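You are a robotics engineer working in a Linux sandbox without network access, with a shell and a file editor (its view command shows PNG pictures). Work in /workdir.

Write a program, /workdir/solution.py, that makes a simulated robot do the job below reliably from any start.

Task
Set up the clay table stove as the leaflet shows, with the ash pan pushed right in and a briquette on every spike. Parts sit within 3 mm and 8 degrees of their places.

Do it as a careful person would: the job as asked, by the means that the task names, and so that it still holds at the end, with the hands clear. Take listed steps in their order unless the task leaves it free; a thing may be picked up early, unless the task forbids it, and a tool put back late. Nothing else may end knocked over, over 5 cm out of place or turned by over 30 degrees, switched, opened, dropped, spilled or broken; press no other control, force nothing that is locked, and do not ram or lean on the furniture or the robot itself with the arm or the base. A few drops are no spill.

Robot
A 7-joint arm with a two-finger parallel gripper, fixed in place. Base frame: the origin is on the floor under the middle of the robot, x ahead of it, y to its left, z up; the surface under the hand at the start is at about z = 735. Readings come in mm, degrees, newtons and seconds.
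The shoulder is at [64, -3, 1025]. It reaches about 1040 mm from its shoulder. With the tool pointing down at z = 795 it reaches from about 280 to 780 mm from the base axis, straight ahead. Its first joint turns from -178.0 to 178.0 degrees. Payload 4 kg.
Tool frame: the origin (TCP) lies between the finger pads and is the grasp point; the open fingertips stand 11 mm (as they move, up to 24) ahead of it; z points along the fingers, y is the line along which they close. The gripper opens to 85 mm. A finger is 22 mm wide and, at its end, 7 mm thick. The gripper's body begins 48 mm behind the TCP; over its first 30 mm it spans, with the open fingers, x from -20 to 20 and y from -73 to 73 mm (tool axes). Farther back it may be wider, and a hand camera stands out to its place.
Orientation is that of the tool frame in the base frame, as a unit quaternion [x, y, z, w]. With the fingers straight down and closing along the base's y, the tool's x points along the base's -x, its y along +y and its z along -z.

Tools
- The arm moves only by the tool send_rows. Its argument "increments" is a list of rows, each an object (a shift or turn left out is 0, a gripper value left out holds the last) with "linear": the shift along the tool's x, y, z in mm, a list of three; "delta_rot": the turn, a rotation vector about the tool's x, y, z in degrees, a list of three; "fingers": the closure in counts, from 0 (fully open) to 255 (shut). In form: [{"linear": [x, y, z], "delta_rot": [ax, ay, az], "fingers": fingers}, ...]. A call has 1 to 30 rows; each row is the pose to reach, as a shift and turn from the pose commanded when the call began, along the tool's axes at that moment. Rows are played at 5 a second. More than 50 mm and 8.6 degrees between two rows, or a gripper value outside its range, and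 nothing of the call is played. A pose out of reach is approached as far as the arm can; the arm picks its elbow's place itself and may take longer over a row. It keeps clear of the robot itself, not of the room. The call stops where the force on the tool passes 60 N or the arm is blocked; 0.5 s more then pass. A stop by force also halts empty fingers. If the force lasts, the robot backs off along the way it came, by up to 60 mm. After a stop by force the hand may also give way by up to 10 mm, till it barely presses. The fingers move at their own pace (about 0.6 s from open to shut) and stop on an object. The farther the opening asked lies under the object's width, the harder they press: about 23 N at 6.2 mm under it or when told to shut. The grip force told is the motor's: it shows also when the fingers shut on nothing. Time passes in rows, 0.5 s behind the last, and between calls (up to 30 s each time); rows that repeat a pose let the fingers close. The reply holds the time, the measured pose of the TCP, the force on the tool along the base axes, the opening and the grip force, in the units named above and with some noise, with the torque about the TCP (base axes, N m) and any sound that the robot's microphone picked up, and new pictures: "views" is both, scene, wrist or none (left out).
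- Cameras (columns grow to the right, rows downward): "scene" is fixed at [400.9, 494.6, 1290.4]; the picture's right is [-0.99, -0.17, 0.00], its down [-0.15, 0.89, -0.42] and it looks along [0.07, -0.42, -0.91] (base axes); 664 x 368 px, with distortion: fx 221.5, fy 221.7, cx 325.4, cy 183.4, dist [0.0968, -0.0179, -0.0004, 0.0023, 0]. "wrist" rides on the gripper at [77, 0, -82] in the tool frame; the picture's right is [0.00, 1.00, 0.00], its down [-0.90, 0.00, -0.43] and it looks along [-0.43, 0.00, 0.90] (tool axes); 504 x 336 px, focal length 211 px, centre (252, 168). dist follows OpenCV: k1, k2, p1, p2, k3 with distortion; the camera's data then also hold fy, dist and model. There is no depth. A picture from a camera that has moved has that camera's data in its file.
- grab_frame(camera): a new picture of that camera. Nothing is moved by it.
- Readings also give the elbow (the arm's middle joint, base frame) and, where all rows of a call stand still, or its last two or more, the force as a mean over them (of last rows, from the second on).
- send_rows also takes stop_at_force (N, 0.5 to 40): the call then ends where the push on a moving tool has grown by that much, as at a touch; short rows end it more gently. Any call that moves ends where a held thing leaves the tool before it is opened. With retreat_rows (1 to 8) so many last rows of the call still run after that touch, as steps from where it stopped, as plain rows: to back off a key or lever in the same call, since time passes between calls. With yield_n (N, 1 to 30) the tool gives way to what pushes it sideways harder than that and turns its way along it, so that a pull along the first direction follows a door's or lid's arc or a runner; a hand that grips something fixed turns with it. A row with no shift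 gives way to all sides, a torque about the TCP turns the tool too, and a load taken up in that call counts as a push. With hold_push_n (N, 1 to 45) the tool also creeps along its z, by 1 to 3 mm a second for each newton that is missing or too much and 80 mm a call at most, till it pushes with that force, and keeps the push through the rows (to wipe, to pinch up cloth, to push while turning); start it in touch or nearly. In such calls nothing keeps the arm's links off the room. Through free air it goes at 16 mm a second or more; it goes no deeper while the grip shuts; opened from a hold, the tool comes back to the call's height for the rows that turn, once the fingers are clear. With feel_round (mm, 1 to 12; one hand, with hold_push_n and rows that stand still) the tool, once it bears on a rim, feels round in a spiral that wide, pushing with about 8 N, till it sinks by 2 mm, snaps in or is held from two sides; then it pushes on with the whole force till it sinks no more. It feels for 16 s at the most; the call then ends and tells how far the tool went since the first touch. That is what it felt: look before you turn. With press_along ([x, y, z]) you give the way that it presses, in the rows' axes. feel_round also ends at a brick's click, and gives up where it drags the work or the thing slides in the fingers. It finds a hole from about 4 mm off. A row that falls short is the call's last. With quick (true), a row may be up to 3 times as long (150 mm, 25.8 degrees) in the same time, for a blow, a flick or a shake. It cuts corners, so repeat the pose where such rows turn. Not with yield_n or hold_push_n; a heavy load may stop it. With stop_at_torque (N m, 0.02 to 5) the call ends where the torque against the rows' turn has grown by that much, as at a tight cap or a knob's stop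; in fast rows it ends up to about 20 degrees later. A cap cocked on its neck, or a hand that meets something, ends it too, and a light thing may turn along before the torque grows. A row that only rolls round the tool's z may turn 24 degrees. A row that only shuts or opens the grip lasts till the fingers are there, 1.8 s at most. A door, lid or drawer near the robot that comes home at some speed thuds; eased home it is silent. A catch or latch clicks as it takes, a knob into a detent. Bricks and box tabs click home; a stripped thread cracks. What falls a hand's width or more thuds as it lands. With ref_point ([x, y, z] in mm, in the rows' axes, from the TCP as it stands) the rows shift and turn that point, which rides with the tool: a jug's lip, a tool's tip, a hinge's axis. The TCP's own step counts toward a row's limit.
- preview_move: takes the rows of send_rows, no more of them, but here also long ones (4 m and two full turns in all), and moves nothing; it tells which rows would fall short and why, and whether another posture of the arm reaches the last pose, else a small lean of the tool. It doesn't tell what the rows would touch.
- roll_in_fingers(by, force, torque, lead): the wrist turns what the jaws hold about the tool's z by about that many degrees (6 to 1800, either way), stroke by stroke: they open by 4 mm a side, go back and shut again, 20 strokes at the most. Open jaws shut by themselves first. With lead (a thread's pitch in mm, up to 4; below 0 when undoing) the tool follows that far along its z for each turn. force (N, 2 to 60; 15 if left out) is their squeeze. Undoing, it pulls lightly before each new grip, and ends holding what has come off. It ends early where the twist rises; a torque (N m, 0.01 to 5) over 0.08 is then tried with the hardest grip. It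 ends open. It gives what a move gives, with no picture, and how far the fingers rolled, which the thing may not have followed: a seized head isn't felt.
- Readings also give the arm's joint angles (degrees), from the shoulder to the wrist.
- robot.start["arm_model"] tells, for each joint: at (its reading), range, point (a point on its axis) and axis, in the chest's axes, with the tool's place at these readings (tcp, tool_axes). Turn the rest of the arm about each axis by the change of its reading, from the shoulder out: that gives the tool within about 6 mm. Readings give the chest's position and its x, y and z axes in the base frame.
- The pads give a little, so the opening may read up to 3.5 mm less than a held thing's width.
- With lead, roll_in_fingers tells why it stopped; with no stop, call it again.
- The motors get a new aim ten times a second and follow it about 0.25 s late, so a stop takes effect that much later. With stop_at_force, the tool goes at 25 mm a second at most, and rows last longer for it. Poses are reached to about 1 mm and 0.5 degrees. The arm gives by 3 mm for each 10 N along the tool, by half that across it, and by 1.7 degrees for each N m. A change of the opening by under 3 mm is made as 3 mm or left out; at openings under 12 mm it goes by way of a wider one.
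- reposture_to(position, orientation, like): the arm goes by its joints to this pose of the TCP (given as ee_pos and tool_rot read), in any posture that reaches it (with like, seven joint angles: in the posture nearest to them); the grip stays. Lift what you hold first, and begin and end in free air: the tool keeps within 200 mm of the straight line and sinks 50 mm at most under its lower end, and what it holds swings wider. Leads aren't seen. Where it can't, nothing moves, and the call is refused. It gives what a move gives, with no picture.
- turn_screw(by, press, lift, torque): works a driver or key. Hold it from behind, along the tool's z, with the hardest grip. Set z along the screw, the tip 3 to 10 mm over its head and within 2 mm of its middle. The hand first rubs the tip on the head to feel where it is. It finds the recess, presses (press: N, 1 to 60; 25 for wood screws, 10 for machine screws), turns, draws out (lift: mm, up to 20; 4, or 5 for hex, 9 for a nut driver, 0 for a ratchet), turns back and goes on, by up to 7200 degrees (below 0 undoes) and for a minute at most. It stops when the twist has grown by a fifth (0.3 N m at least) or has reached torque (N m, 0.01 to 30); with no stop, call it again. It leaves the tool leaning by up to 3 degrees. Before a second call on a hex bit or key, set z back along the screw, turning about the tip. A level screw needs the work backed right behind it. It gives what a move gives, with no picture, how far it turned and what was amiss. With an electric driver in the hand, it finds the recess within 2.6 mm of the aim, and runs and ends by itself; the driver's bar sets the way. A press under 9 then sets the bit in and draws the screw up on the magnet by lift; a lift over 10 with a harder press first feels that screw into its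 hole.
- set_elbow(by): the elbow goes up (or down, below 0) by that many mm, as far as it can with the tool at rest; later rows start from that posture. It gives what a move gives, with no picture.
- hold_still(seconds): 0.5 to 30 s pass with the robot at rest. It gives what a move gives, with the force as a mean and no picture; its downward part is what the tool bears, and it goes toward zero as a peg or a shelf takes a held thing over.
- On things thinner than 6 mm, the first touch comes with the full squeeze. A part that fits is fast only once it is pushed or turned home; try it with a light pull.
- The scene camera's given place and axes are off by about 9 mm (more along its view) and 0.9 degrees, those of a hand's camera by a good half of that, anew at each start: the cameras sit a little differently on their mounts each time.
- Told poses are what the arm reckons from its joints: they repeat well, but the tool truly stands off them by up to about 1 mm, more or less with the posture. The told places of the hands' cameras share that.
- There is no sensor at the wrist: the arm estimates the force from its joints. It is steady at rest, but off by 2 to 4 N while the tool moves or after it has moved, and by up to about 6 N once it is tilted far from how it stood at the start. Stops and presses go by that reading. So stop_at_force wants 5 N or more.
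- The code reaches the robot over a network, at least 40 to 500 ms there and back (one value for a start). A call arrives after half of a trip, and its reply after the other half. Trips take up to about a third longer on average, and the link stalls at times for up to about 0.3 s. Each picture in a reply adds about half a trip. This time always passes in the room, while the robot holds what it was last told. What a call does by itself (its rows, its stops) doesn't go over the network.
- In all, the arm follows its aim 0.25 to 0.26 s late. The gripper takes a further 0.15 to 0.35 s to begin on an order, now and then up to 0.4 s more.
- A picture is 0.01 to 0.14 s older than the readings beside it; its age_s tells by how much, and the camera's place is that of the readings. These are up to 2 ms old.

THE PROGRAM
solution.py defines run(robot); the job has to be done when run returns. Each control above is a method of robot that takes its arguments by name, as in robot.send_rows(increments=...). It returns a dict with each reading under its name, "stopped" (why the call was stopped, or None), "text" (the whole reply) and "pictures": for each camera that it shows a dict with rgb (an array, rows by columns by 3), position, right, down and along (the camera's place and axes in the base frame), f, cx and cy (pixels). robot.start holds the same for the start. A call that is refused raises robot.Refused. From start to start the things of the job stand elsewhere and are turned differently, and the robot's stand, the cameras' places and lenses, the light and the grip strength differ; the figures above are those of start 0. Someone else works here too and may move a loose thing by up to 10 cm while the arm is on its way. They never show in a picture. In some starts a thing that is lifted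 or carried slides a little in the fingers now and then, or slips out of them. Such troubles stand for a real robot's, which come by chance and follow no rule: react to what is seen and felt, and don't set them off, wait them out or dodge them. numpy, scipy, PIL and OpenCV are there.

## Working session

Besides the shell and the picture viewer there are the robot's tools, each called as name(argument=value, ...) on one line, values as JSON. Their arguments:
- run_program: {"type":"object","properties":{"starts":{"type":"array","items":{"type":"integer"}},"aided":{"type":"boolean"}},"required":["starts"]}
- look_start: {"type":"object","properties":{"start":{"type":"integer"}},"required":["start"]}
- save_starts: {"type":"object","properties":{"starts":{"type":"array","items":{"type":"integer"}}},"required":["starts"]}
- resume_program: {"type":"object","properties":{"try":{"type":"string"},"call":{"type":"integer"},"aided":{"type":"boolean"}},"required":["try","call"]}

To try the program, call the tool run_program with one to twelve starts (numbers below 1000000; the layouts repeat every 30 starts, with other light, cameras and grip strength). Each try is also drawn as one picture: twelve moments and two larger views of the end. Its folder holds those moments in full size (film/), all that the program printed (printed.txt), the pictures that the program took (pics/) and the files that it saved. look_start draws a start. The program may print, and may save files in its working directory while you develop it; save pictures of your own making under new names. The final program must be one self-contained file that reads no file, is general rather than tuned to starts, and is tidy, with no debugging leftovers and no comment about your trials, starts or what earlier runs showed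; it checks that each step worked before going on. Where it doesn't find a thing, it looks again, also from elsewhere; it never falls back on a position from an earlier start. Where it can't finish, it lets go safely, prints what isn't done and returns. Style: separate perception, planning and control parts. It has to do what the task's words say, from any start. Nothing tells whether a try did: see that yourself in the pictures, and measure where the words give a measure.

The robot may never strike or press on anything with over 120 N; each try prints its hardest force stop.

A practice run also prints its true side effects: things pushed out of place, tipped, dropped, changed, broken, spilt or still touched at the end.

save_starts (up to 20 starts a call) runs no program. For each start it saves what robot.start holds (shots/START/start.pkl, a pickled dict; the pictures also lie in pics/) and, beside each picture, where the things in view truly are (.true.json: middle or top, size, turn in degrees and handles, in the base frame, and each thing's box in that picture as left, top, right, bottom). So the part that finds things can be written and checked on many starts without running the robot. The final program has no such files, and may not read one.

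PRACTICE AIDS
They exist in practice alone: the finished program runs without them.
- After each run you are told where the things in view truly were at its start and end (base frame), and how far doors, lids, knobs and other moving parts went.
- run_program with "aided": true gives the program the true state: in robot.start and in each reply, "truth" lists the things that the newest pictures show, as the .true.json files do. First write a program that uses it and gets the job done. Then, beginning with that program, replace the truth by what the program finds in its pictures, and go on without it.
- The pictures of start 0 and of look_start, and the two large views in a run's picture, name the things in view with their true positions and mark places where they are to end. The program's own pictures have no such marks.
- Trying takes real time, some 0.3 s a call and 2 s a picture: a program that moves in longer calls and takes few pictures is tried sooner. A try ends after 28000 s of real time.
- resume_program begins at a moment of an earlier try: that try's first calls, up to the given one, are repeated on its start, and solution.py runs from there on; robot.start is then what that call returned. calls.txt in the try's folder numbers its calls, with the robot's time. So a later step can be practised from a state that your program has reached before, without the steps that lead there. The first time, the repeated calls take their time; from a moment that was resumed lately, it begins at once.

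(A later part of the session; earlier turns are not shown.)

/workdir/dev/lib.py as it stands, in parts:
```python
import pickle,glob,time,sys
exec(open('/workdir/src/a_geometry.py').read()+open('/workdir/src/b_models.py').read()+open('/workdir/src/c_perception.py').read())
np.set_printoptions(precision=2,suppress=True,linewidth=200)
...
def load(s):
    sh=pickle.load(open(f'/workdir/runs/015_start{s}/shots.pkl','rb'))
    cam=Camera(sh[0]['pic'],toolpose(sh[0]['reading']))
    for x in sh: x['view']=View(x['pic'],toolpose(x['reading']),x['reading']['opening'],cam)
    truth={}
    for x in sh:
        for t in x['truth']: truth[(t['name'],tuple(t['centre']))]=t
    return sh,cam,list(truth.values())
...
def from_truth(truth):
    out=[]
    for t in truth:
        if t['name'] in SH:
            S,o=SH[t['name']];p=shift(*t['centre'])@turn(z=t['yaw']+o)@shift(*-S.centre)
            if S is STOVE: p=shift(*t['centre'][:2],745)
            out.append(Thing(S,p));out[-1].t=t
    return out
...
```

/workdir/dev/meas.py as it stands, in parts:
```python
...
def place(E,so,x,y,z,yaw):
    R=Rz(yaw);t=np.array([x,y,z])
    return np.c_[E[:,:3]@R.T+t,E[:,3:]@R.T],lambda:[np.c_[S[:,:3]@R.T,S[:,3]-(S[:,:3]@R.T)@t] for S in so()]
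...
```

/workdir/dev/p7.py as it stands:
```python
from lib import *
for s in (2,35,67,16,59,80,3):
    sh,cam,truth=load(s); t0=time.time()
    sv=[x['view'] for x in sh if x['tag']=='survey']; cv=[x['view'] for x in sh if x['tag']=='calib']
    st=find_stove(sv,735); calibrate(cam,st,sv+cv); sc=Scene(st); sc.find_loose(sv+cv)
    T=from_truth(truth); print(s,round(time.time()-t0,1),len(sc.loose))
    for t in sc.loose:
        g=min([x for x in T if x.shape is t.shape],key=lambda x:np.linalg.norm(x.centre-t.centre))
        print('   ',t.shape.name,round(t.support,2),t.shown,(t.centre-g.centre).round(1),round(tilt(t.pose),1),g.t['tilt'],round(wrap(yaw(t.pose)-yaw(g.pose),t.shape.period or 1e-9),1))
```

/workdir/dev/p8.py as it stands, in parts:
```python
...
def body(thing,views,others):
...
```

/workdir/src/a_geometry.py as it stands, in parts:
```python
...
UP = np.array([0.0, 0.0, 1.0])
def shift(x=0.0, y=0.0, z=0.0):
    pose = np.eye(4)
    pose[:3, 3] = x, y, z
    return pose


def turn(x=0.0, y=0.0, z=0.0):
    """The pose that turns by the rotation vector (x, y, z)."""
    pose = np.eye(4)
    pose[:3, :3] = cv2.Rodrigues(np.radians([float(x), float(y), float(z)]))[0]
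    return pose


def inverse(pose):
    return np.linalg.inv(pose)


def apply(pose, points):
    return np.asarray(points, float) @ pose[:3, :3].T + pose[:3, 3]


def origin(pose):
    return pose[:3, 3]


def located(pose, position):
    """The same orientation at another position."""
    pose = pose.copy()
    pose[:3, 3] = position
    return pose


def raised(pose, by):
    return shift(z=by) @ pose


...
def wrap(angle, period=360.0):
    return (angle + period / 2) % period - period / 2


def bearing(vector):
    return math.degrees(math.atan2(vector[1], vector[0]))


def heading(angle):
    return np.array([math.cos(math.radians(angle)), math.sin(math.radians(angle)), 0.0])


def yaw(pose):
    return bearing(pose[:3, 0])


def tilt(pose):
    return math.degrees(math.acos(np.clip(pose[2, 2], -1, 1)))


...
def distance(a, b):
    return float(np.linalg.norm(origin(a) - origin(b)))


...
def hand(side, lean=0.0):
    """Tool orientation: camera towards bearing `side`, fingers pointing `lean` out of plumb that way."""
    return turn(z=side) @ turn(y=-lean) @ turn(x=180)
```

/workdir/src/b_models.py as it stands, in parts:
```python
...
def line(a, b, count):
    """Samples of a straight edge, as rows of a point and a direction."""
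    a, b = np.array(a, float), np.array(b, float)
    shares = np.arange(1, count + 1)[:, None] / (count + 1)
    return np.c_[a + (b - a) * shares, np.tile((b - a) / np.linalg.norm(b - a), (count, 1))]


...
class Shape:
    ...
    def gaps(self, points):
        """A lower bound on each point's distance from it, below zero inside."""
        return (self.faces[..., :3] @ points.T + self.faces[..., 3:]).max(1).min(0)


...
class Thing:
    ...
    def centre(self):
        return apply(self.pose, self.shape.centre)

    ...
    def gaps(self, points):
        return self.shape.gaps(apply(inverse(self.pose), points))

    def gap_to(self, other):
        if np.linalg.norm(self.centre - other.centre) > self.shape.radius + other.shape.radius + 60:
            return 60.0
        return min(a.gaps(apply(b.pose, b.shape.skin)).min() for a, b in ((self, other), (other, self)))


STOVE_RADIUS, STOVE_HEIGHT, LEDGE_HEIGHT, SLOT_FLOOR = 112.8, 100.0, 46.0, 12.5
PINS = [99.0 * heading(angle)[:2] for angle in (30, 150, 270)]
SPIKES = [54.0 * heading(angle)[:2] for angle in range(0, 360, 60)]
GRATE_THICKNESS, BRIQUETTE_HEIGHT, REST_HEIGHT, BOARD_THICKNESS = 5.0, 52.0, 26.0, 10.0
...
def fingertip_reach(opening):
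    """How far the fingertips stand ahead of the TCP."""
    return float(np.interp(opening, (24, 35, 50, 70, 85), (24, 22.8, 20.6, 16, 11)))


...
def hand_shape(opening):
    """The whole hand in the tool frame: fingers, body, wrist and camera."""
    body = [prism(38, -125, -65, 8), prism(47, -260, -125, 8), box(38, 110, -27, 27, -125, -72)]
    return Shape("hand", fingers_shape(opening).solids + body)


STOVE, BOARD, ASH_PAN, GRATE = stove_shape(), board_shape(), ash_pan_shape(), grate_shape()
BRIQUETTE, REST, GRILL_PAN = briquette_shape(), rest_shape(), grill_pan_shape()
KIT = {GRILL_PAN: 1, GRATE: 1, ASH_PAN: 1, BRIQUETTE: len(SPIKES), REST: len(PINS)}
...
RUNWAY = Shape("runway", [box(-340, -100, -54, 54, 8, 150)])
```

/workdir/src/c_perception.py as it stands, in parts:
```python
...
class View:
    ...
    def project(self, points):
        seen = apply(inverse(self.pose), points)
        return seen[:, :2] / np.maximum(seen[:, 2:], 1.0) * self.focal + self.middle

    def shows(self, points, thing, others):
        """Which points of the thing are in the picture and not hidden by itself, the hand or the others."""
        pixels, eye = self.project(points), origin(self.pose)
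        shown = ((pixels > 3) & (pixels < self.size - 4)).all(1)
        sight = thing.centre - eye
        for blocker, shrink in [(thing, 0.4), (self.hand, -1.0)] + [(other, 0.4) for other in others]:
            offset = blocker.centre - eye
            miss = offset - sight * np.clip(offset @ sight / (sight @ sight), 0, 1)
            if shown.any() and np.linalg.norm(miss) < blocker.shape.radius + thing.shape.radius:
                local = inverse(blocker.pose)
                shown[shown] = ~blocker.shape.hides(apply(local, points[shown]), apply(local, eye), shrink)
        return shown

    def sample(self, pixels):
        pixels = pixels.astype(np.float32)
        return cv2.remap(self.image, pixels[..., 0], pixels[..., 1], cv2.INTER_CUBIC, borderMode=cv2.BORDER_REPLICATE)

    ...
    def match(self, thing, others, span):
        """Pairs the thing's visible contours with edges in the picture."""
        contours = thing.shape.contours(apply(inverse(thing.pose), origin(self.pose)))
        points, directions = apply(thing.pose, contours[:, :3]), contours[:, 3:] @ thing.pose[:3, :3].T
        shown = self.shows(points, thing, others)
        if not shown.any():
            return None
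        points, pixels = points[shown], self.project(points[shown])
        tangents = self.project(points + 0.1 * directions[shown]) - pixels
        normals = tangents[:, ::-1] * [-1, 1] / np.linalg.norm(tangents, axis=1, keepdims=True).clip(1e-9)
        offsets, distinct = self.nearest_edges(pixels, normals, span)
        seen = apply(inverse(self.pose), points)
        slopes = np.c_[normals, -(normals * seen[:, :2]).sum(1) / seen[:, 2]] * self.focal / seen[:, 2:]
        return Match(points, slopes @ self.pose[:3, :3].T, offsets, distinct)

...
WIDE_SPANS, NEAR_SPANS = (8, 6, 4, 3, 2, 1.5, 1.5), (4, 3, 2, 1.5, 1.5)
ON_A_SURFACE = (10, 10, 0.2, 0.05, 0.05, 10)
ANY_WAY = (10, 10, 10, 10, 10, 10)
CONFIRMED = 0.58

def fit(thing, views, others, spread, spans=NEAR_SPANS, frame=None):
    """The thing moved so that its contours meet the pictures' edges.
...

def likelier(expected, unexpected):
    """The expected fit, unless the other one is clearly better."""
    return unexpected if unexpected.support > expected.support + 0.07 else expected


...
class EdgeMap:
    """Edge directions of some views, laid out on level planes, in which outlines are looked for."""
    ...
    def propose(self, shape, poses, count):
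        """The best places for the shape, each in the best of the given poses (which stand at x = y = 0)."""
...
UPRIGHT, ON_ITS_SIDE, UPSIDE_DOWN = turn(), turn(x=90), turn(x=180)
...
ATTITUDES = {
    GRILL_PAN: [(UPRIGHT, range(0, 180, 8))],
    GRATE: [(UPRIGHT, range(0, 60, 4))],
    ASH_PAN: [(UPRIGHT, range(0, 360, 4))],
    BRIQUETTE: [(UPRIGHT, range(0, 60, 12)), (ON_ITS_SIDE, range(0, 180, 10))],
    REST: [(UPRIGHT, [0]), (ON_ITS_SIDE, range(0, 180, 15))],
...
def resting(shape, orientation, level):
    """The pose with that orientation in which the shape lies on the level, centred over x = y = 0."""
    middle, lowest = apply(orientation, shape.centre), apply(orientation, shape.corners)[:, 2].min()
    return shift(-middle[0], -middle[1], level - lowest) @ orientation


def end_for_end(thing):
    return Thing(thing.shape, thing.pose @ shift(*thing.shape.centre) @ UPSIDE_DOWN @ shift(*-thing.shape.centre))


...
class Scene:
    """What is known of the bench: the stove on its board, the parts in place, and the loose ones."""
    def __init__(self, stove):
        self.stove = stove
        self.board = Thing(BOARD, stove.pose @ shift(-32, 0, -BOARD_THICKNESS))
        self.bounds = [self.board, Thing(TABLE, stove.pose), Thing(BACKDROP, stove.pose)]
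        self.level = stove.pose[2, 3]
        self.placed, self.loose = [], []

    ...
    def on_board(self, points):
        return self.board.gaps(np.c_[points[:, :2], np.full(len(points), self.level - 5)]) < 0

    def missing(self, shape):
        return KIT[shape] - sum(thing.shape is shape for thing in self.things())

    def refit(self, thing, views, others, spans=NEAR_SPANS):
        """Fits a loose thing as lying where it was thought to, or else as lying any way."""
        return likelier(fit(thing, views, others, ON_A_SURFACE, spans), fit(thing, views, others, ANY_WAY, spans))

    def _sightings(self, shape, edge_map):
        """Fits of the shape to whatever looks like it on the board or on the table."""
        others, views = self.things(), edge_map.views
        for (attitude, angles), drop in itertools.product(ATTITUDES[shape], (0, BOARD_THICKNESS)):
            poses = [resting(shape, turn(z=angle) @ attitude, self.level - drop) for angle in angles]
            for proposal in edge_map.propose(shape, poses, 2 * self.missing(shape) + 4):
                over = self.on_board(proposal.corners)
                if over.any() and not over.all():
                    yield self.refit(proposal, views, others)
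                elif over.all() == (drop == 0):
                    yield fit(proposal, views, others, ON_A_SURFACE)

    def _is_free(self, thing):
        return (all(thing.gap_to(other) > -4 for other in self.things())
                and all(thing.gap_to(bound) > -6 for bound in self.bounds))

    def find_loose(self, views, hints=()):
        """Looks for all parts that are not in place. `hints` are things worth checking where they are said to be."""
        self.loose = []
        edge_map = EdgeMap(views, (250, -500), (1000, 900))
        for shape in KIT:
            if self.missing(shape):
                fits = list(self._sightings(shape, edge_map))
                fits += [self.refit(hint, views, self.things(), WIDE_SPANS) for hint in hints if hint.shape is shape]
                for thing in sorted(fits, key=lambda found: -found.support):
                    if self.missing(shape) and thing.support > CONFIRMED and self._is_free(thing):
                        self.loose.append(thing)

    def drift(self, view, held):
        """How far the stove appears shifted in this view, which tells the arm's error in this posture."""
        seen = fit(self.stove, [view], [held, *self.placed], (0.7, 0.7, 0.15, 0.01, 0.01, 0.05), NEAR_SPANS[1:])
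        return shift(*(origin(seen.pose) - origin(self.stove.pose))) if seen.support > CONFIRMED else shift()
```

```bash
cd /workdir; python - <<'E'
s=open('src/c_perception.py').read()
s=s.replace('''    def shows(self, points, thing, others):
        """Which points of the thing are in the picture and not hidden by itself, the hand or the others."""''','''    def shows(self, points, thing, blockers):
        """Which points of the thing are in the picture and not hidden by the hand or the blockers."""''')
s=s.replace("[(thing, 0.4), (self.hand, -1.0)] + [(other, 0.4) for other in others]:","[(self.hand, -1.0)] + [(blocker, 0.4) for blocker in blockers]:")
s=s.replace("shown = self.shows(points, thing, others)","shown = self.shows(points, thing, [thing, *others])")
s=s.replace('''def likelier(''','''def off_colour(thing, views, others):
    """How far a briquette is from looking black, or a pan rest from looking like steel; 0 where it does."""
    if thing.shape not in (BRIQUETTE, REST):
        return 0.0
    points = apply(thing.pose, 0.6 * thing.shape.corners + 0.4 * thing.shape.centre)
    pixels = [(view, view.project(points[view.shows(points, thing, others)])) for view in views]
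    colours = np.vstack([np.zeros((1, 3))] + [view.sample(seen[None])[0] for view, seen in pixels if len(seen)])
    light = np.percentile(colours.max(1), 80)
    tint = np.percentile(np.ptp(colours, axis=1) / (colours.max(1) + 15), 70)
    return max(0.0, tint - 0.2) + max(0.0, light - 120 if thing.shape is BRIQUETTE else 110 - light) / 400


def likelier(''')
a=s.index('    def _sightings'); b=s.index('    def _is_free')
s=s[:a]+'''    def _tipped(self, thing):
        """The thing as it would lie across the board's edge, with one end on the table."""
        for angle in (3.5, 7):
            slope = shift(*thing.centre) @ turn(*-angle * self.board.pose[:3, 1]) @ shift(*-thing.centre) @ thing.pose
            lowest = apply(slope, thing.shape.corners)[:, 2].min()
            yield Thing(thing.shape, raised(slope, self.level - BOARD_THICKNESS - lowest))

    def _sightings(self, shape, edge_map):
        """Fits of the shape to whatever looks like it on the board or on the table."""
        others, views = self.things(), edge_map.views
        for (attitude, angles), drop in itertools.product(ATTITUDES[shape], (0, BOARD_THICKNESS)):
            poses = [resting(shape, turn(z=angle) @ attitude, self.level - drop) for angle in angles]
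            for proposal in edge_map.propose(shape, poses, 2 * self.missing(shape) + 3):
                over = self.on_board(proposal.corners)
                if (over.any() if drop == 0 else not over.all()):
                    yield fit(proposal, views, others, ON_A_SURFACE)
                if over.any() and not over.all():
                    yield from (fit(start, views, others, ANY_WAY) for start in self._tipped(proposal))

'''+s[b:]
a=s.index('    def find_loose'); b=s.index('    def drift')
s=s[:a]+'''    def _credit(self, thing, views):
        """How far a sighting is believed: less where little of it shows, or where it lies oddly."""
        doubt = 4 / max(thing.shown, 1) + off_colour(thing, views, self.things()) + 0.03 * (tilt(thing.pose) > 1)
        refuted = any(other.shape is thing.shape and distance(other.pose, thing.pose) < 8 for other in self.refuted)
        return thing.support - doubt - 0.08 * refuted

    def find_loose(self, views, hints=()):
        """Looks for all parts that are not in place. `hints` are things worth checking where they are said to be."""
        self.loose = []
        edge_map = EdgeMap(views, (250, -500), (1000, 900))
        for shape in KIT:
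            if not self.missing(shape):
                continue
            fits = list(self._sightings(shape, edge_map))
            fits += [self.refit(hint, views, self.things(), WIDE_SPANS) for hint in hints if hint.shape is shape]
            credits = {thing: self._credit(thing, views) for thing in fits if thing.support > BELIEVED}
            for thing in sorted(credits, key=credits.get, reverse=True):
                if self.missing(shape) and credits[thing] > BELIEVED and self._is_free(thing):
                    self.loose.append(thing)

    def follow(self, thing, view):
        """Updates a loose thing from a close view. False where it, or one next to it, is not where it was."""
        found = self.refit(thing, [view], self.things(thing), WIDE_SPANS[1:])
        if found.support < CONFIRMED:
            self.refuted.append(thing)
            return False
        thing.pose = found.pose
        for other in self.loose:
            if other is not thing and other.gap_to(thing) < 60:
                seen = fit(other, [view], self.things(other), ON_A_SURFACE)
                if seen.shown > 40 and seen.support < 0.35:
                    return False
        return True

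'''+s[b:]
s=s.replace("CONFIRMED = 0.58","BELIEVED, CONFIRMED = 0.53, 0.6")
s=s.replace("self.placed, self.loose = [], []","self.placed, self.loose, self.refuted = [], [], []")
open('src/c_perception.py','w').write(s)
E
cat > src/d_planning.py <<'E'


# =============================================================================
# Planning
# =============================================================================

class Reach:
    """Which tool poses the arm takes comfortably, with its elbow up."""

    def __init__(self, start):
        model = start["arm_model"]
        joints = np.array(model["point"])
        self.shoulder = np.r_[joints[0, :2], joints[1, 2]] + start["chest position"]
        self.upper, self.fore, self.hand = np.linalg.norm(np.diff([*joints[1::2], model["tcp"]], axis=0), axis=1)
        self.longest = 0.978 * (self.upper + self.fore)

    def wrist(self, pose):
        return apply(pose, (0, 0, -self.hand)) - self.shoulder

    def joints(self, pose):
        """The seven joint angles, for a wrist within the arm's length."""
        wrist = self.wrist(pose)
        span = min(np.linalg.norm(wrist), self.longest)
        inner = np.arccos(np.clip([(self.upper ** 2 + span ** 2 - self.fore ** 2) / (2 * self.upper * span),
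                                   (span ** 2 - self.upper ** 2 - self.fore ** 2) / (2 * self.upper * self.fore)], -1, 1))
        lift, bend = math.degrees(math.atan2(math.hypot(*wrist[:2]), wrist[2]) - inner[0]), math.degrees(inner[1])
        rest = turn(y=-lift - bend) @ turn(z=-bearing(wrist)) @ pose @ turn(z=180)
        return [bearing(wrist), lift, 0.0, bend, -bearing(rest[:2, 2]), tilt(rest), -bearing(rest[2, :2] * [-1, 1])]

    def strain(self, pose):
        """Near 0 for an easy pose, infinite for one that is not to be tried."""
        _, _, _, bend, twist, nod, roll = self.joints(pose)
        if np.linalg.norm(self.wrist(pose)) > self.longest + 0.1 or bend > 140 or not 6 < nod < 108:
            return math.inf
        if abs(twist) > 110 or abs(roll) > 150:
            return math.inf
        return ((roll / 100) ** 4 + (twist / 70) ** 2 + (max(0.0, 36 - bend) / 8) ** 2
                + (max(0.0, bend - 130) / 6) ** 2 + (max(0.0, 18 - nod) / 8) ** 2)

    def drawn_in(self, pose):
        """The pose, moved towards the robot as far as the arm's length demands."""
        wrist = self.wrist(pose)
        excess = math.hypot(*wrist[:2]) - math.sqrt(self.longest ** 2 - wrist[2] ** 2)
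        return shift(*-max(0.0, excess) * heading(bearing(wrist))) @ pose

    def easiest(self, poses):
        return min(poses, key=self.strain)


@dataclass
class Grip:
    """A way to hold a part: the tool's pose in the part's frame, and the openings that go with it."""
    tool: np.ndarray
    width: float
    opening: float
    release: float
    cost: float = 0.0
    along_fingers: bool = False

    def backed_off(self, tool, by):
        """A pose on the way to or from the part."""
        slant = min(by, 35.0) if self.along_fingers else 0.0
        return raised(tool @ shift(z=-slant), by - slant)


def pinch(point, orientation, depth, width):
    """The tool's pose with the fingertips `depth` beyond the point."""
    return located(orientation, point) @ shift(z=depth - fingertip_reach(width))


def grips_for(thing):
    """The ways in which the thing may be held, whether or not there is room for them."""
    if thing.shape is ASH_PAN:
        for side, lean in ((0, 15), (0, 25), (0, 5), (0, -5), (180, -15)):
            for opening in (40, 28):
                yield Grip(pinch((-83.5, 0, 6.5), hand(side, lean), 0, 18), 18, opening, 30,
                           abs(lean - 15) / 15 + (opening < 40))
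    elif thing.shape is GRATE:
        for side, lean in itertools.product(range(0, 360, 30), (15, 25, 5)):
            yield Grip(pinch((0, 0, 54), hand(side, lean), 12, 18), 18, 44, 34, abs(lean - 15) / 15)
    elif thing.shape is GRILL_PAN:
        for angle, way in itertools.product((*range(30, 151, 15), *range(210, 331, 15)), (1, -1)):
            orientation = turn(z=angle) @ turn(y=15) @ hand(90 * way)
            yield Grip(pinch(116 * heading(angle) + [0, 0, 3.5], orientation, 0, 4), 4, 20, 18,
                       2 * (angle % 180 in (30, 150)), along_fingers=True)
    elif tilt(thing.pose) < 25:
        top, width, sides = (BRIQUETTE_HEIGHT - 11, 34.7, 60) if thing.shape is BRIQUETTE else (REST_HEIGHT - 8.5, 24, 30)
        for side, lean, spare in itertools.product(range(0, 360, sides), (12, 22, 2, -12), (22, 11)):
            yield Grip(pinch((0, 0, top), hand(side, lean), thing.shape.corners[:, 2].max() - top, width), width,
                       width + spare, width + 7, abs(lean - 12) / 12 + (spare < 22))
    else:
        yield from grips_for_fallen(thing)


def grips_for_fallen(thing):
    """Grips across a briquette or rest that is not standing, with the fingers closing along a level line."""
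    level = apply(inverse(thing.pose), origin(thing.pose) + np.cross(UP, thing.pose[:3, 2]))
    sides = [bearing(level) + way for way in (90, -90)] if np.linalg.norm(level) > 0.2 else range(0, 360, 45)
    for side in sides:
        width = 24.0
        if thing.shape is BRIQUETTE:
            side = 30 * round(side / 30)
            width = 40.0 if side % 60 else 34.7
        for lean, depth, spare in itertools.product(range(-165, 181, 15), (9, 3), (20, 10)):
            tool = pinch(thing.shape.centre, hand(side, lean), depth, width)
            if (thing.pose @ tool)[2, 2] < -0.45:
                yield Grip(tool, width, width + spare, width + 12, (depth < 9) + (spare < 20))


def clearance(body, obstacles):
    """The smallest gap between a thing and the obstacles, up to 12 mm."""
    points, gap = apply(body.pose, body.shape.skin), 12.0
    for obstacle in obstacles:
        corners = obstacle.corners
        near = points[((points > corners.min(0) - gap) & (points < corners.max(0) + gap)).all(1)]
        if len(near):
            gap = min(gap, obstacle.gaps(near).min())
            if obstacle.shape.radius < 40:
                gap = min(gap, body.gaps(corners).min())
    return gap


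@dataclass
class Seat:
    """A place for a part. It is lined up at `lead` from there and let go at `short` from there."""
    name: str
    shape: Shape
    pose: np.ndarray
    lead: tuple
    short: tuple = (0, 0, 0)

    def turns(self):
        """The poses in which the part is let go, all alike but for the part's symmetry."""
        return [shift(*self.short) @ self.pose @ turn(z=angle) for angle in range(0, 360, self.shape.period or 30)]

    def errors(self, thing):
        """How far the thing is from this place: in mm, and in degrees."""
        offset = inverse(self.pose) @ thing.pose
        twist = abs(wrap(yaw(offset), self.shape.period)) if self.shape.period else 0.0
        return float(np.linalg.norm(thing.centre - apply(self.pose, self.shape.centre))), math.hypot(tilt(offset), twist)


def seats(scene):
    """The places in the leaflet's order. Each is worked out when its turn has come."""
    stove = scene.stove.pose
    inwards = stove[:3, 0]
    yield Seat("ash pan", ASH_PAN, stove @ shift(-38, 0, SLOT_FLOOR - 0.5), -135 * inwards + 3 * UP, -50 * inwards)
    yield Seat("grate", GRATE, stove @ shift(z=LEDGE_HEIGHT), 64 * UP)
    grate = scene.placed[-1]
    off_centre = (origin(grate.pose) - origin(stove)) * [1, 1, 0]
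    for number, spike in enumerate(sorted(SPIKES, key=lambda spike: -spike[0]), 1):
        pose = shift(*0.7 * off_centre) @ stove @ shift(*spike, LEDGE_HEIGHT + GRATE_THICKNESS)
        yield Seat(f"briquette {number}", BRIQUETTE, pose, 28 * UP)
    for number, pin in enumerate(PINS, 1):
        yield Seat(f"pan rest {number}", REST, stove @ shift(*pin, STOVE_HEIGHT), 22 * UP)
    yield Seat("grill pan", GRILL_PAN, stove @ shift(z=STOVE_HEIGHT + REST_HEIGHT) @ turn(z=90), 12 * UP)


@dataclass
class Plan:
    thing: Thing
    grip: Grip
    goal: np.ndarray
    cost: float


class Planner:
    """Chooses grips and goals that the arm reaches and that leave the hand room."""

    def __init__(self, scene, reach):
        self.scene, self.reach = scene, reach

    def tightness(self, grip, tool, opening, thing):
        """The cost of bringing the hand to that pose, with that opening, to take or leave the thing."""
        strain = self.reach.strain(tool)
        if strain + self.reach.strain(grip.backed_off(tool, 45)) == math.inf:
            return math.inf
        obstacles, gap = self.scene.obstacles(thing), math.inf
        for by in (0, 20, 50, 90):
            gap = min(gap, clearance(Thing(hand_shape(round(opening)), grip.backed_off(tool, by)), obstacles))
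            if gap < 0.5:
                return math.inf
        return strain + (max(0.0, 6 - gap) / 1.5) ** 2

    def cost_to_take(self, thing, grip):
        return grip.cost + self.tightness(grip, thing.pose @ grip.tool, grip.opening, thing)

    def cost_to_leave(self, thing, grip, goal, lead):
        tool = goal @ grip.tool
        return self.reach.strain(shift(*lead) @ tool) + self.tightness(grip, tool, grip.release, thing)

    def best_goal(self, thing, grip, goals, lead, limit=math.inf):
        """The cheapest of the goals for a thing held with that grip, as (cost, goal), if it is under the limit."""
        best = (limit, None)
        strains = [self.reach.strain(goal @ grip.tool) + self.reach.strain(shift(*lead) @ goal @ grip.tool) for goal in goals]
        for index in np.argsort(strains):
            if strains[index] >= best[0]:
                break
            cost = self.cost_to_leave(thing, grip, goals[index], lead)
            if cost < best[0]:
                best = (cost, goals[index])
        return best

    def transfer(self, things, goals, lead):
        """The best plan that brings one of the things to one of the goals, or None."""
        options = [(grip.cost + self.reach.strain(thing.pose @ grip.tool), thing, grip)
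                   for thing in things for grip in grips_for(thing)]
        best = Plan(None, None, None, math.inf)
        for bound, thing, grip in sorted(options, key=lambda option: option[0]):
            if bound >= best.cost:
                break
            taking = self.cost_to_take(thing, grip)
            if taking < best.cost:
                leaving, goal = self.best_goal(thing, grip, goals, lead, best.cost - taking)
                if goal is not None:
                    best = Plan(thing, grip, goal, taking + leaving)
        return best if best.thing else None

    def runway(self):
        return Thing(RUNWAY, self.scene.stove.pose)

    def in_the_way(self, seat):
        """Loose things that stand where the part has to pass."""
        if seat.shape is not ASH_PAN:
            return []
        return [thing for thing in self.scene.loose if thing.shape is not ASH_PAN and thing.gap_to(self.runway()) < 0]

    def spare_places(self, thing, attitude, angles):
        """Poses on the board where the thing can be put down with room around it."""
        scene, shape = self.scene, thing.shape
        others = scene.things(thing) + ([] if scene.placed else [self.runway()])
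        spots = [apply(scene.board.pose, (x, y, 0)) * [1, 1, 0] for x in range(-130, 100, 30) for y in range(-400, 401, 30)]
        spots.sort(key=lambda spot: np.linalg.norm(spot - thing.centre * [1, 1, 0]))
        places = []
        for angle in angles:
            pose = resting(shape, turn(z=angle) @ attitude, scene.level)
            there = (Thing(shape, shift(*spot) @ pose) for spot in spots)
            there = (place for place in there if scene.on_board(place.corners).all())
            room = 45 if shape.radius < 40 else 10
            free = (place.pose for place in there if all(place.gap_to(other) > room for other in others))
            places += itertools.islice(free, 0, 12, 4)
        return places

    def spare_choices(self, thing):
        """Lists of spare places, the most useful way of lying first."""
        if thing.shape is ASH_PAN:
            yield self.spare_places(thing, UPRIGHT, (90, -90))
        yield self.spare_places(thing, UPRIGHT, range(0, 360, 30))
        if thing.shape is BRIQUETTE:
            yield self.spare_places(thing, UPSIDE_DOWN, range(0, 360, 30))
        if thing.shape in (BRIQUETTE, REST):
            yield [place @ turn(z=roll) for place in self.spare_places(thing, ON_ITS_SIDE, range(0, 360, 45))
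                   for roll in range(0, 360, 60)]

    def set_aside(self, thing):
        """A plan that leaves the thing on a free spot, standing if it can be, or None."""
        plans = (self.transfer([thing], places, 20 * UP) for places in self.spare_choices(thing))
        return next(filter(None, plans), None)
E
cat > dev/plan1.py <<'E'
from lib import *
import json
exec(open('/workdir/src/d_planning.py').read())
def layout(s):
    d=pickle.load(open(f'/workdir/shots/{s}/start.pkl','rb'));T={}
    for f in glob.glob(f'/workdir/shots/{s}/pics/*.true.json'):
        j=json.load(open(f)); j=j if isinstance(j,list) else j.get('things',j)
        for t in j: T[(t['name'],tuple(t['centre']))]=t
    th=[t for t in from_truth(T.values()) if t.shape is not STOVE]
    g=[t for t in th if t.shape is GRATE][0].centre
    sc=Scene(Thing(STOVE,shift(g[0]-30,g[1]+235,745)));sc.loose=th
    for t in th:
        if t.t['tilt']>60: t.pose=shift(*t.centre[:2])@resting(t.shape,turn(z=80)@ON_ITS_SIDE,735)
        elif t.t['tilt']>2 and t.shape is ASH_PAN: t.pose=shift(*t.centre)@turn(y=-4)@shift(*-t.centre)@t.pose
    return sc,Reach(d)
def desc(tool,R): 
    return f"{R.joints(tool)[6]:.0f}"
if __name__=='__main__':
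  for s in (range(30) if len(sys.argv)<2 else map(int,sys.argv[1:])):
    sc,R=layout(s);P=Planner(sc,R);t0=time.time();o=[]
    for seat in seats(sc):
        for b in P.in_the_way(seat):
            p=P.set_aside(b);o.append(f'[aside {b.shape.name} {p and round(p.cost,1)}]');b.pose=p.goal
        for k in range(3):
            c=[t for t in sc.loose if t.shape is seat.shape]
            if not c: o.append('none');p=None;break
            p=P.transfer([t for t in c if tilt(t.pose)<25],seat.turns(),seat.lead)
            if p: break
            p=P.set_aside(c[0]);o.append(f'[reset {seat.name} {p and (round(p.cost,1),p.goal[:3,3].round(),round(yaw(p.goal)),round(tilt(p.goal)))}]')
            if not p: break
            c[0].pose=p.goal if tilt(p.goal)<170 else end_for_end(Thing(c[0].shape,p.goal)).pose
        if not p: o.append('FAIL '+seat.name);continue
        o.append(f'{p.cost:.1f}');sc.loose.remove(p.thing);sc.placed.append(Thing(seat.shape,seat.pose))
    print(s,origin(sc.stove.pose)[:2],' '.join(o),f'{time.time()-t0:.0f}s',flush=True)
E
cd dev; python p7.py | grep -v "briquette 0.[789].* 0.0 0 \|rest 0.[789].* 0.0 0 "; python plan1.py
```

```text
2 12.3 12
    grill pan 0.63 607 [ 1.  -0.   0.4] 0.1 0 -1.0
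    grate 0.74 977 [ 0.9 -0.5  0.6] 0.0 0 0.0
    ash pan 0.66 515 [1.8 0.2 2.2] 4.2 4 -0.0
    briquette 0.8 225 [ 0.7 -0.5  0.8] 90.0 90 20.3
    briquette 0.68 204 [ 0.6 -0.5  0.5] 0.0 0 -0.0
    briquette 0.67 190 [ 0.6 -0.4  0.6] 0.0 0 -1.2
    pan rest 0.69 206 [ 0.8 -0.5  0.6] 0.0 0 0.0
35 10.3 12
    grill pan 0.72 656 [-0.2 -0.3 -1.1] 0.0 0 0.0
    grate 0.74 924 [-0.5 -0.3 -0.8] 0.0 0 0.0
    ash pan 0.72 565 [-0.1 -0.2 -0.5] 0.0 0 -0.2
    briquette 0.69 175 [-0.6 -0.5 -0.9] 0.0 0 -1.7
67 12.1 12
    grill pan 0.73 428 [-0.1 -0.  -0.8] 0.1 0 2.4
    grate 0.76 909 [ 0.4  0.1 -0.9] 0.0 0 -0.0
    ash pan 0.7 582 [ 0.4 -1.1 -0.3] 0.0 0 0.1
    briquette 0.78 132 [ 0.1 -0.5 -0.8] 0.8 0 0.3
16 9.9 12
    grill pan 0.81 599 [-0.1 -0.4  0.1] 0.0 0 0.0
    grate 0.76 893 [-0.6 -0.4  0.8] 0.0 0 -0.0
    ash pan 0.72 586 [-0.4 -1.   0.8] 0.0 0 0.1
59 11.6 12
    grill pan 0.78 670 [-0.3 -0.1 -0.2] 0.1 0 -0.0
    grate 0.81 881 [-0.3  0.3  0.4] 0.0 0 -0.1
    ash pan 0.75 569 [-0.2 -0.4  0.6] 0.0 0 -0.1
80 11.0 12
    grill pan 0.8 614 [-0.3  0.5  0.7] 0.1 0 -0.0
    grate 0.75 920 [0.  0.3 0.9] 0.0 0 0.0
    ash pan 0.75 596 [ 0.2 -0.5  1.2] 0.0 0 0.1
3 12.5 12
    grill pan 0.77 494 [ 0.4 -1.2 -1.3] 0.0 0 0.1
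    grate 0.8 1008 [-1.  -0.9 -0.6] 0.0 0 -0.1
    ash pan 0.73 600 [-0.7 -1.2 -0.5] 0.0 0 -0.3
0 [672. 294.] 1.7 0.0 0.0 3.7 2.2 2.6 1.3 1.3 0.8 0.0 1.7 [reset grill pan None] FAIL grill pan 5s
1 [722. 294.] 1.6 0.0 1.0 7.4 6.3 6.4 1.3 1.3 [reset pan rest 1 (0.0, array([560., 194., 745.]), 150, 0)] [reset pan rest 1 (0.0, array([560., 194., 745.]), 150, 0)] [reset pan rest 1 (0.0, array([560., 194., 745.]), 150, 0)] 0.0 0.0 0.1 [reset grill pan None] FAIL grill pan 9s
2 [722. 244.] 6.6 0.0 0.7 4.7 6.3 4.7 1.3 [reset briquette 6 (9.2, array([560.,  84., 745.]), -150, 0)] 1.3 0.9 0.0 0.0 [reset grill pan None] FAIL grill pan 5s
3 [722. 194.] 1.9 0.0 0.0 3.7 4.5 2.2 1.4 4.6 1.1 0.0 0.0 [reset grill pan None] FAIL grill pan 5s
4 [672. 194.] 2.0 0.0 0.0 1.3 1.9 2.3 1.4 2.3 0.0 0.0 0.0 [reset grill pan None] FAIL grill pan 4s
5 [672. 144.] 2.2 0.0 0.0 1.3 1.7 2.1 1.4 1.3 0.0 0.0 0.8 [reset grill pan None] FAIL grill pan 4s
6 [672. 244.] 1.8 0.0 0.0 2.1 2.0 2.5 1.3 1.3 1.0 0.0 0.0 [reset grill pan None] FAIL grill pan 5s
7 [622. 194.] 2.0 0.0 0.0 1.3 1.9 2.4 1.4 1.3 0.0 0.0 0.1 [reset grill pan None] FAIL grill pan 4s
8 [672. 294.] 1.7 0.0 0.0 3.6 2.2 2.6 1.3 1.3 0.9 0.0 0.0 [reset grill pan None] FAIL grill pan 5s
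9 [622. 144.] 2.2 0.0 0.0 1.3 1.8 2.2 1.4 1.3 0.0 0.2 0.3 [reset grill pan None] FAIL grill pan 4s
10 [622. 194.] 2.0 0.0 0.0 1.3 1.9 2.4 1.4 1.3 0.0 0.0 0.0 [reset grill pan None] FAIL grill pan 4s
11 [672. 244.] 1.8 0.0 0.0 2.1 2.0 2.5 1.3 1.3 0.9 0.0 3.4 [reset grill pan None] FAIL grill pan 5s
12 [672. 194.] 2.0 0.0 0.0 1.3 1.9 2.3 1.4 2.3 0.0 0.1 0.0 [reset grill pan None] FAIL grill pan 4s
13 [622. 194.] 2.0 0.0 0.0 1.3 1.9 2.4 1.4 1.3 0.0 0.3 0.6 [reset grill pan None] FAIL grill pan 4s
14 [622. 194.] 2.0 0.0 0.0 1.3 1.9 2.4 1.4 1.3 0.0 0.0 0.0 [reset grill pan None] FAIL grill pan 4s
15 [622. 344.] 1.6 0.0 0.1 3.7 2.5 2.3 1.3 1.3 0.8 0.0 0.0 [reset grill pan None] FAIL grill pan 5s
16 [622. 344.] 1.6 0.0 0.1 3.7 2.5 2.3 1.3 1.3 0.9 0.0 0.8 [reset grill pan None] FAIL grill pan 5s
17 [622. 144.] 2.2 0.0 0.0 1.3 1.8 2.2 1.4 1.3 0.0 0.1 0.2 [reset grill pan None] FAIL grill pan 3s
18 [622. 194.] 2.0 0.0 0.0 1.3 1.9 2.4 1.4 1.3 0.0 0.0 0.2 [reset grill pan None] FAIL grill pan 4s
19 [722. 194.] 1.9 0.0 0.0 3.7 4.5 2.2 1.4 4.6 0.9 0.0 0.0 [reset grill pan None] FAIL grill pan 5s
20 [672. 344.] 1.5 0.0 0.4 4.0 6.4 6.4 1.3 1.3 0.9 0.0 0.0 [reset grill pan None] FAIL grill pan 6s
21 [672. 244.] 1.8 0.0 0.0 2.1 2.0 2.5 1.3 1.3 1.0 0.0 1.9 [reset grill pan None] FAIL grill pan 4s
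22 [672. 294.] 1.7 0.0 0.0 3.6 2.2 2.6 1.3 1.3 0.8 0.0 0.0 [reset grill pan None] FAIL grill pan 5s
23 [622. 194.] 2.0 0.0 0.0 1.3 1.9 2.4 1.4 1.3 0.0 0.0 0.0 [reset grill pan None] FAIL grill pan 3s
24 [622. 244.] 1.8 0.0 0.0 1.3 2.1 2.6 1.3 1.3 0.0 0.0 0.0 [reset grill pan None] FAIL grill pan 4s
25 [722. 244.] 1.7 0.0 0.7 4.7 6.3 4.7 1.4 1.3 0.9 0.0 0.0 [reset grill pan None] FAIL grill pan 5s
26 [672. 144.] 2.2 0.0 0.0 1.3 1.8 2.1 1.4 2.3 0.0 0.0 0.0 [reset grill pan None] FAIL grill pan 3s
27 [672. 244.] 1.8 0.0 0.0 2.1 2.0 2.5 1.3 1.3 0.9 0.0 0.1 [reset grill pan None] FAIL grill pan 4s
28 [622. 144.] 2.2 0.0 0.0 1.3 1.8 2.2 1.4 1.3 0.0 0.0 0.2 [reset grill pan None] FAIL grill pan 4s
29 [722.  94.] 2.4 0.0 0.0 2.8 1.7 1.9 1.5 4.5 2.1 0.0 0.0 [reset grill pan None] FAIL grill pan 4s
```

```bash
cd /workdir; python - <<'E'
s=open('src/d_planning.py').read()
s=s.replace("(12, 22, 2, -12), (22, 11))","(12, 22, 32, 2, -12), (22, 11))")
s=s.replace("[0, 0, 3.5], orientation, 0, 4), 4, 20, 18,","[0, 0, 4], orientation, 0, 4), 4, 17, 17,")
s=s.replace("for by in (0, 20, 50, 90):","for by in (7 if grip.along_fingers else 0, 20, 50, 90):")
open('src/d_planning.py','w').write(s)
E
cd dev; python plan1.py | cut -c1-150
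```

```text
0 [672. 294.] 1.7 0.0 0.0 3.7 2.2 2.6 1.3 1.3 0.8 0.0 1.7 1.1 3s
1 [722. 294.] 1.6 0.0 1.0 7.4 6.3 6.4 1.3 1.3 3.0 0.0 0.0 0.9 5s
2 [722. 244.] 6.6 0.0 0.7 4.7 6.3 4.7 1.3 [reset briquette 6 (9.2, array([560.,  84., 745.]), -150, 0)] 1.3 0.9 0.0 0.0 0.5 4s
3 [722. 194.] 1.9 0.0 0.0 3.7 4.5 2.2 1.4 4.6 1.1 0.0 0.0 0.2 4s
4 [672. 194.] 2.0 0.0 0.0 1.3 1.9 2.3 1.4 2.3 0.0 0.0 0.0 1.0 2s
5 [672. 144.] 2.2 0.0 0.0 1.3 1.7 2.1 1.4 1.3 0.0 0.0 0.8 1.3 2s
6 [672. 244.] 1.8 0.0 0.0 2.1 2.0 2.5 1.3 1.3 1.0 0.0 0.0 0.8 3s
7 [622. 194.] 2.0 0.0 0.0 1.3 1.9 2.4 1.4 1.3 0.0 0.0 0.1 0.3 2s
8 [672. 294.] 1.7 0.0 0.0 3.6 2.2 2.6 1.3 1.3 0.9 0.0 0.0 0.7 4s
9 [622. 144.] 2.2 0.0 0.0 1.3 1.8 2.2 1.4 1.3 0.0 0.2 0.3 0.3 2s
10 [622. 194.] 2.0 0.0 0.0 1.3 1.9 2.4 1.4 1.3 0.0 0.0 0.0 1.0 3s
11 [672. 244.] 1.8 0.0 0.0 2.1 2.0 2.5 1.3 1.3 0.9 0.0 3.4 0.8 3s
12 [672. 194.] 2.0 0.0 0.0 1.3 1.9 2.3 1.4 2.3 0.0 0.1 0.0 1.0 2s
13 [622. 194.] 2.0 0.0 0.0 1.3 1.9 2.4 1.4 1.3 0.0 0.3 0.6 0.9 3s
14 [622. 194.] 2.0 0.0 0.0 1.3 1.9 2.4 1.4 1.3 0.0 0.0 0.0 0.2 3s
15 [622. 344.] 1.6 0.0 0.1 3.7 2.5 2.3 1.3 1.3 0.8 0.0 0.0 0.5 3s
16 [622. 344.] 1.6 0.0 0.1 3.7 2.5 2.3 1.3 1.3 0.9 0.0 0.8 0.5 3s
17 [622. 144.] 2.2 0.0 0.0 1.3 1.8 2.2 1.4 1.3 0.0 0.1 0.2 0.3 2s
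18 [622. 194.] 2.0 0.0 0.0 1.3 1.9 2.4 1.4 1.3 0.0 0.0 0.2 1.3 2s
19 [722. 194.] 1.9 0.0 0.0 3.7 4.5 2.2 1.4 4.6 0.9 0.0 0.0 1.2 4s
20 [672. 344.] 1.5 0.0 0.4 4.0 6.4 6.4 1.3 1.3 0.9 0.0 0.0 0.6 5s
21 [672. 244.] 1.8 0.0 0.0 2.1 2.0 2.5 1.3 1.3 1.0 0.0 1.9 0.8 3s
22 [672. 294.] 1.7 0.0 0.0 3.6 2.2 2.6 1.3 1.3 0.8 0.0 0.0 1.0 4s
23 [622. 194.] 2.0 0.0 0.0 1.3 1.9 2.4 1.4 1.3 0.0 0.0 0.0 0.9 2s
24 [622. 244.] 1.8 0.0 0.0 1.3 2.1 2.6 1.3 1.3 0.0 0.0 0.0 0.7 3s
25 [722. 244.] 1.7 0.0 0.7 4.7 6.3 4.7 1.4 1.3 0.9 0.0 0.0 1.0 5s
26 [672. 144.] 2.2 0.0 0.0 1.3 1.8 2.1 1.4 2.3 0.0 0.0 0.0 0.2 2s
27 [672. 244.] 1.8 0.0 0.0 2.1 2.0 2.5 1.3 1.3 0.9 0.0 0.1 0.8 3s
28 [622. 144.] 2.2 0.0 0.0 1.3 1.8 2.2 1.4 1.3 0.0 0.0 0.2 0.3 2s
29 [722.  94.] 2.4 0.0 0.0 2.8 1.7 1.9 1.5 4.5 2.1 0.0 0.0 1.8 3s
```

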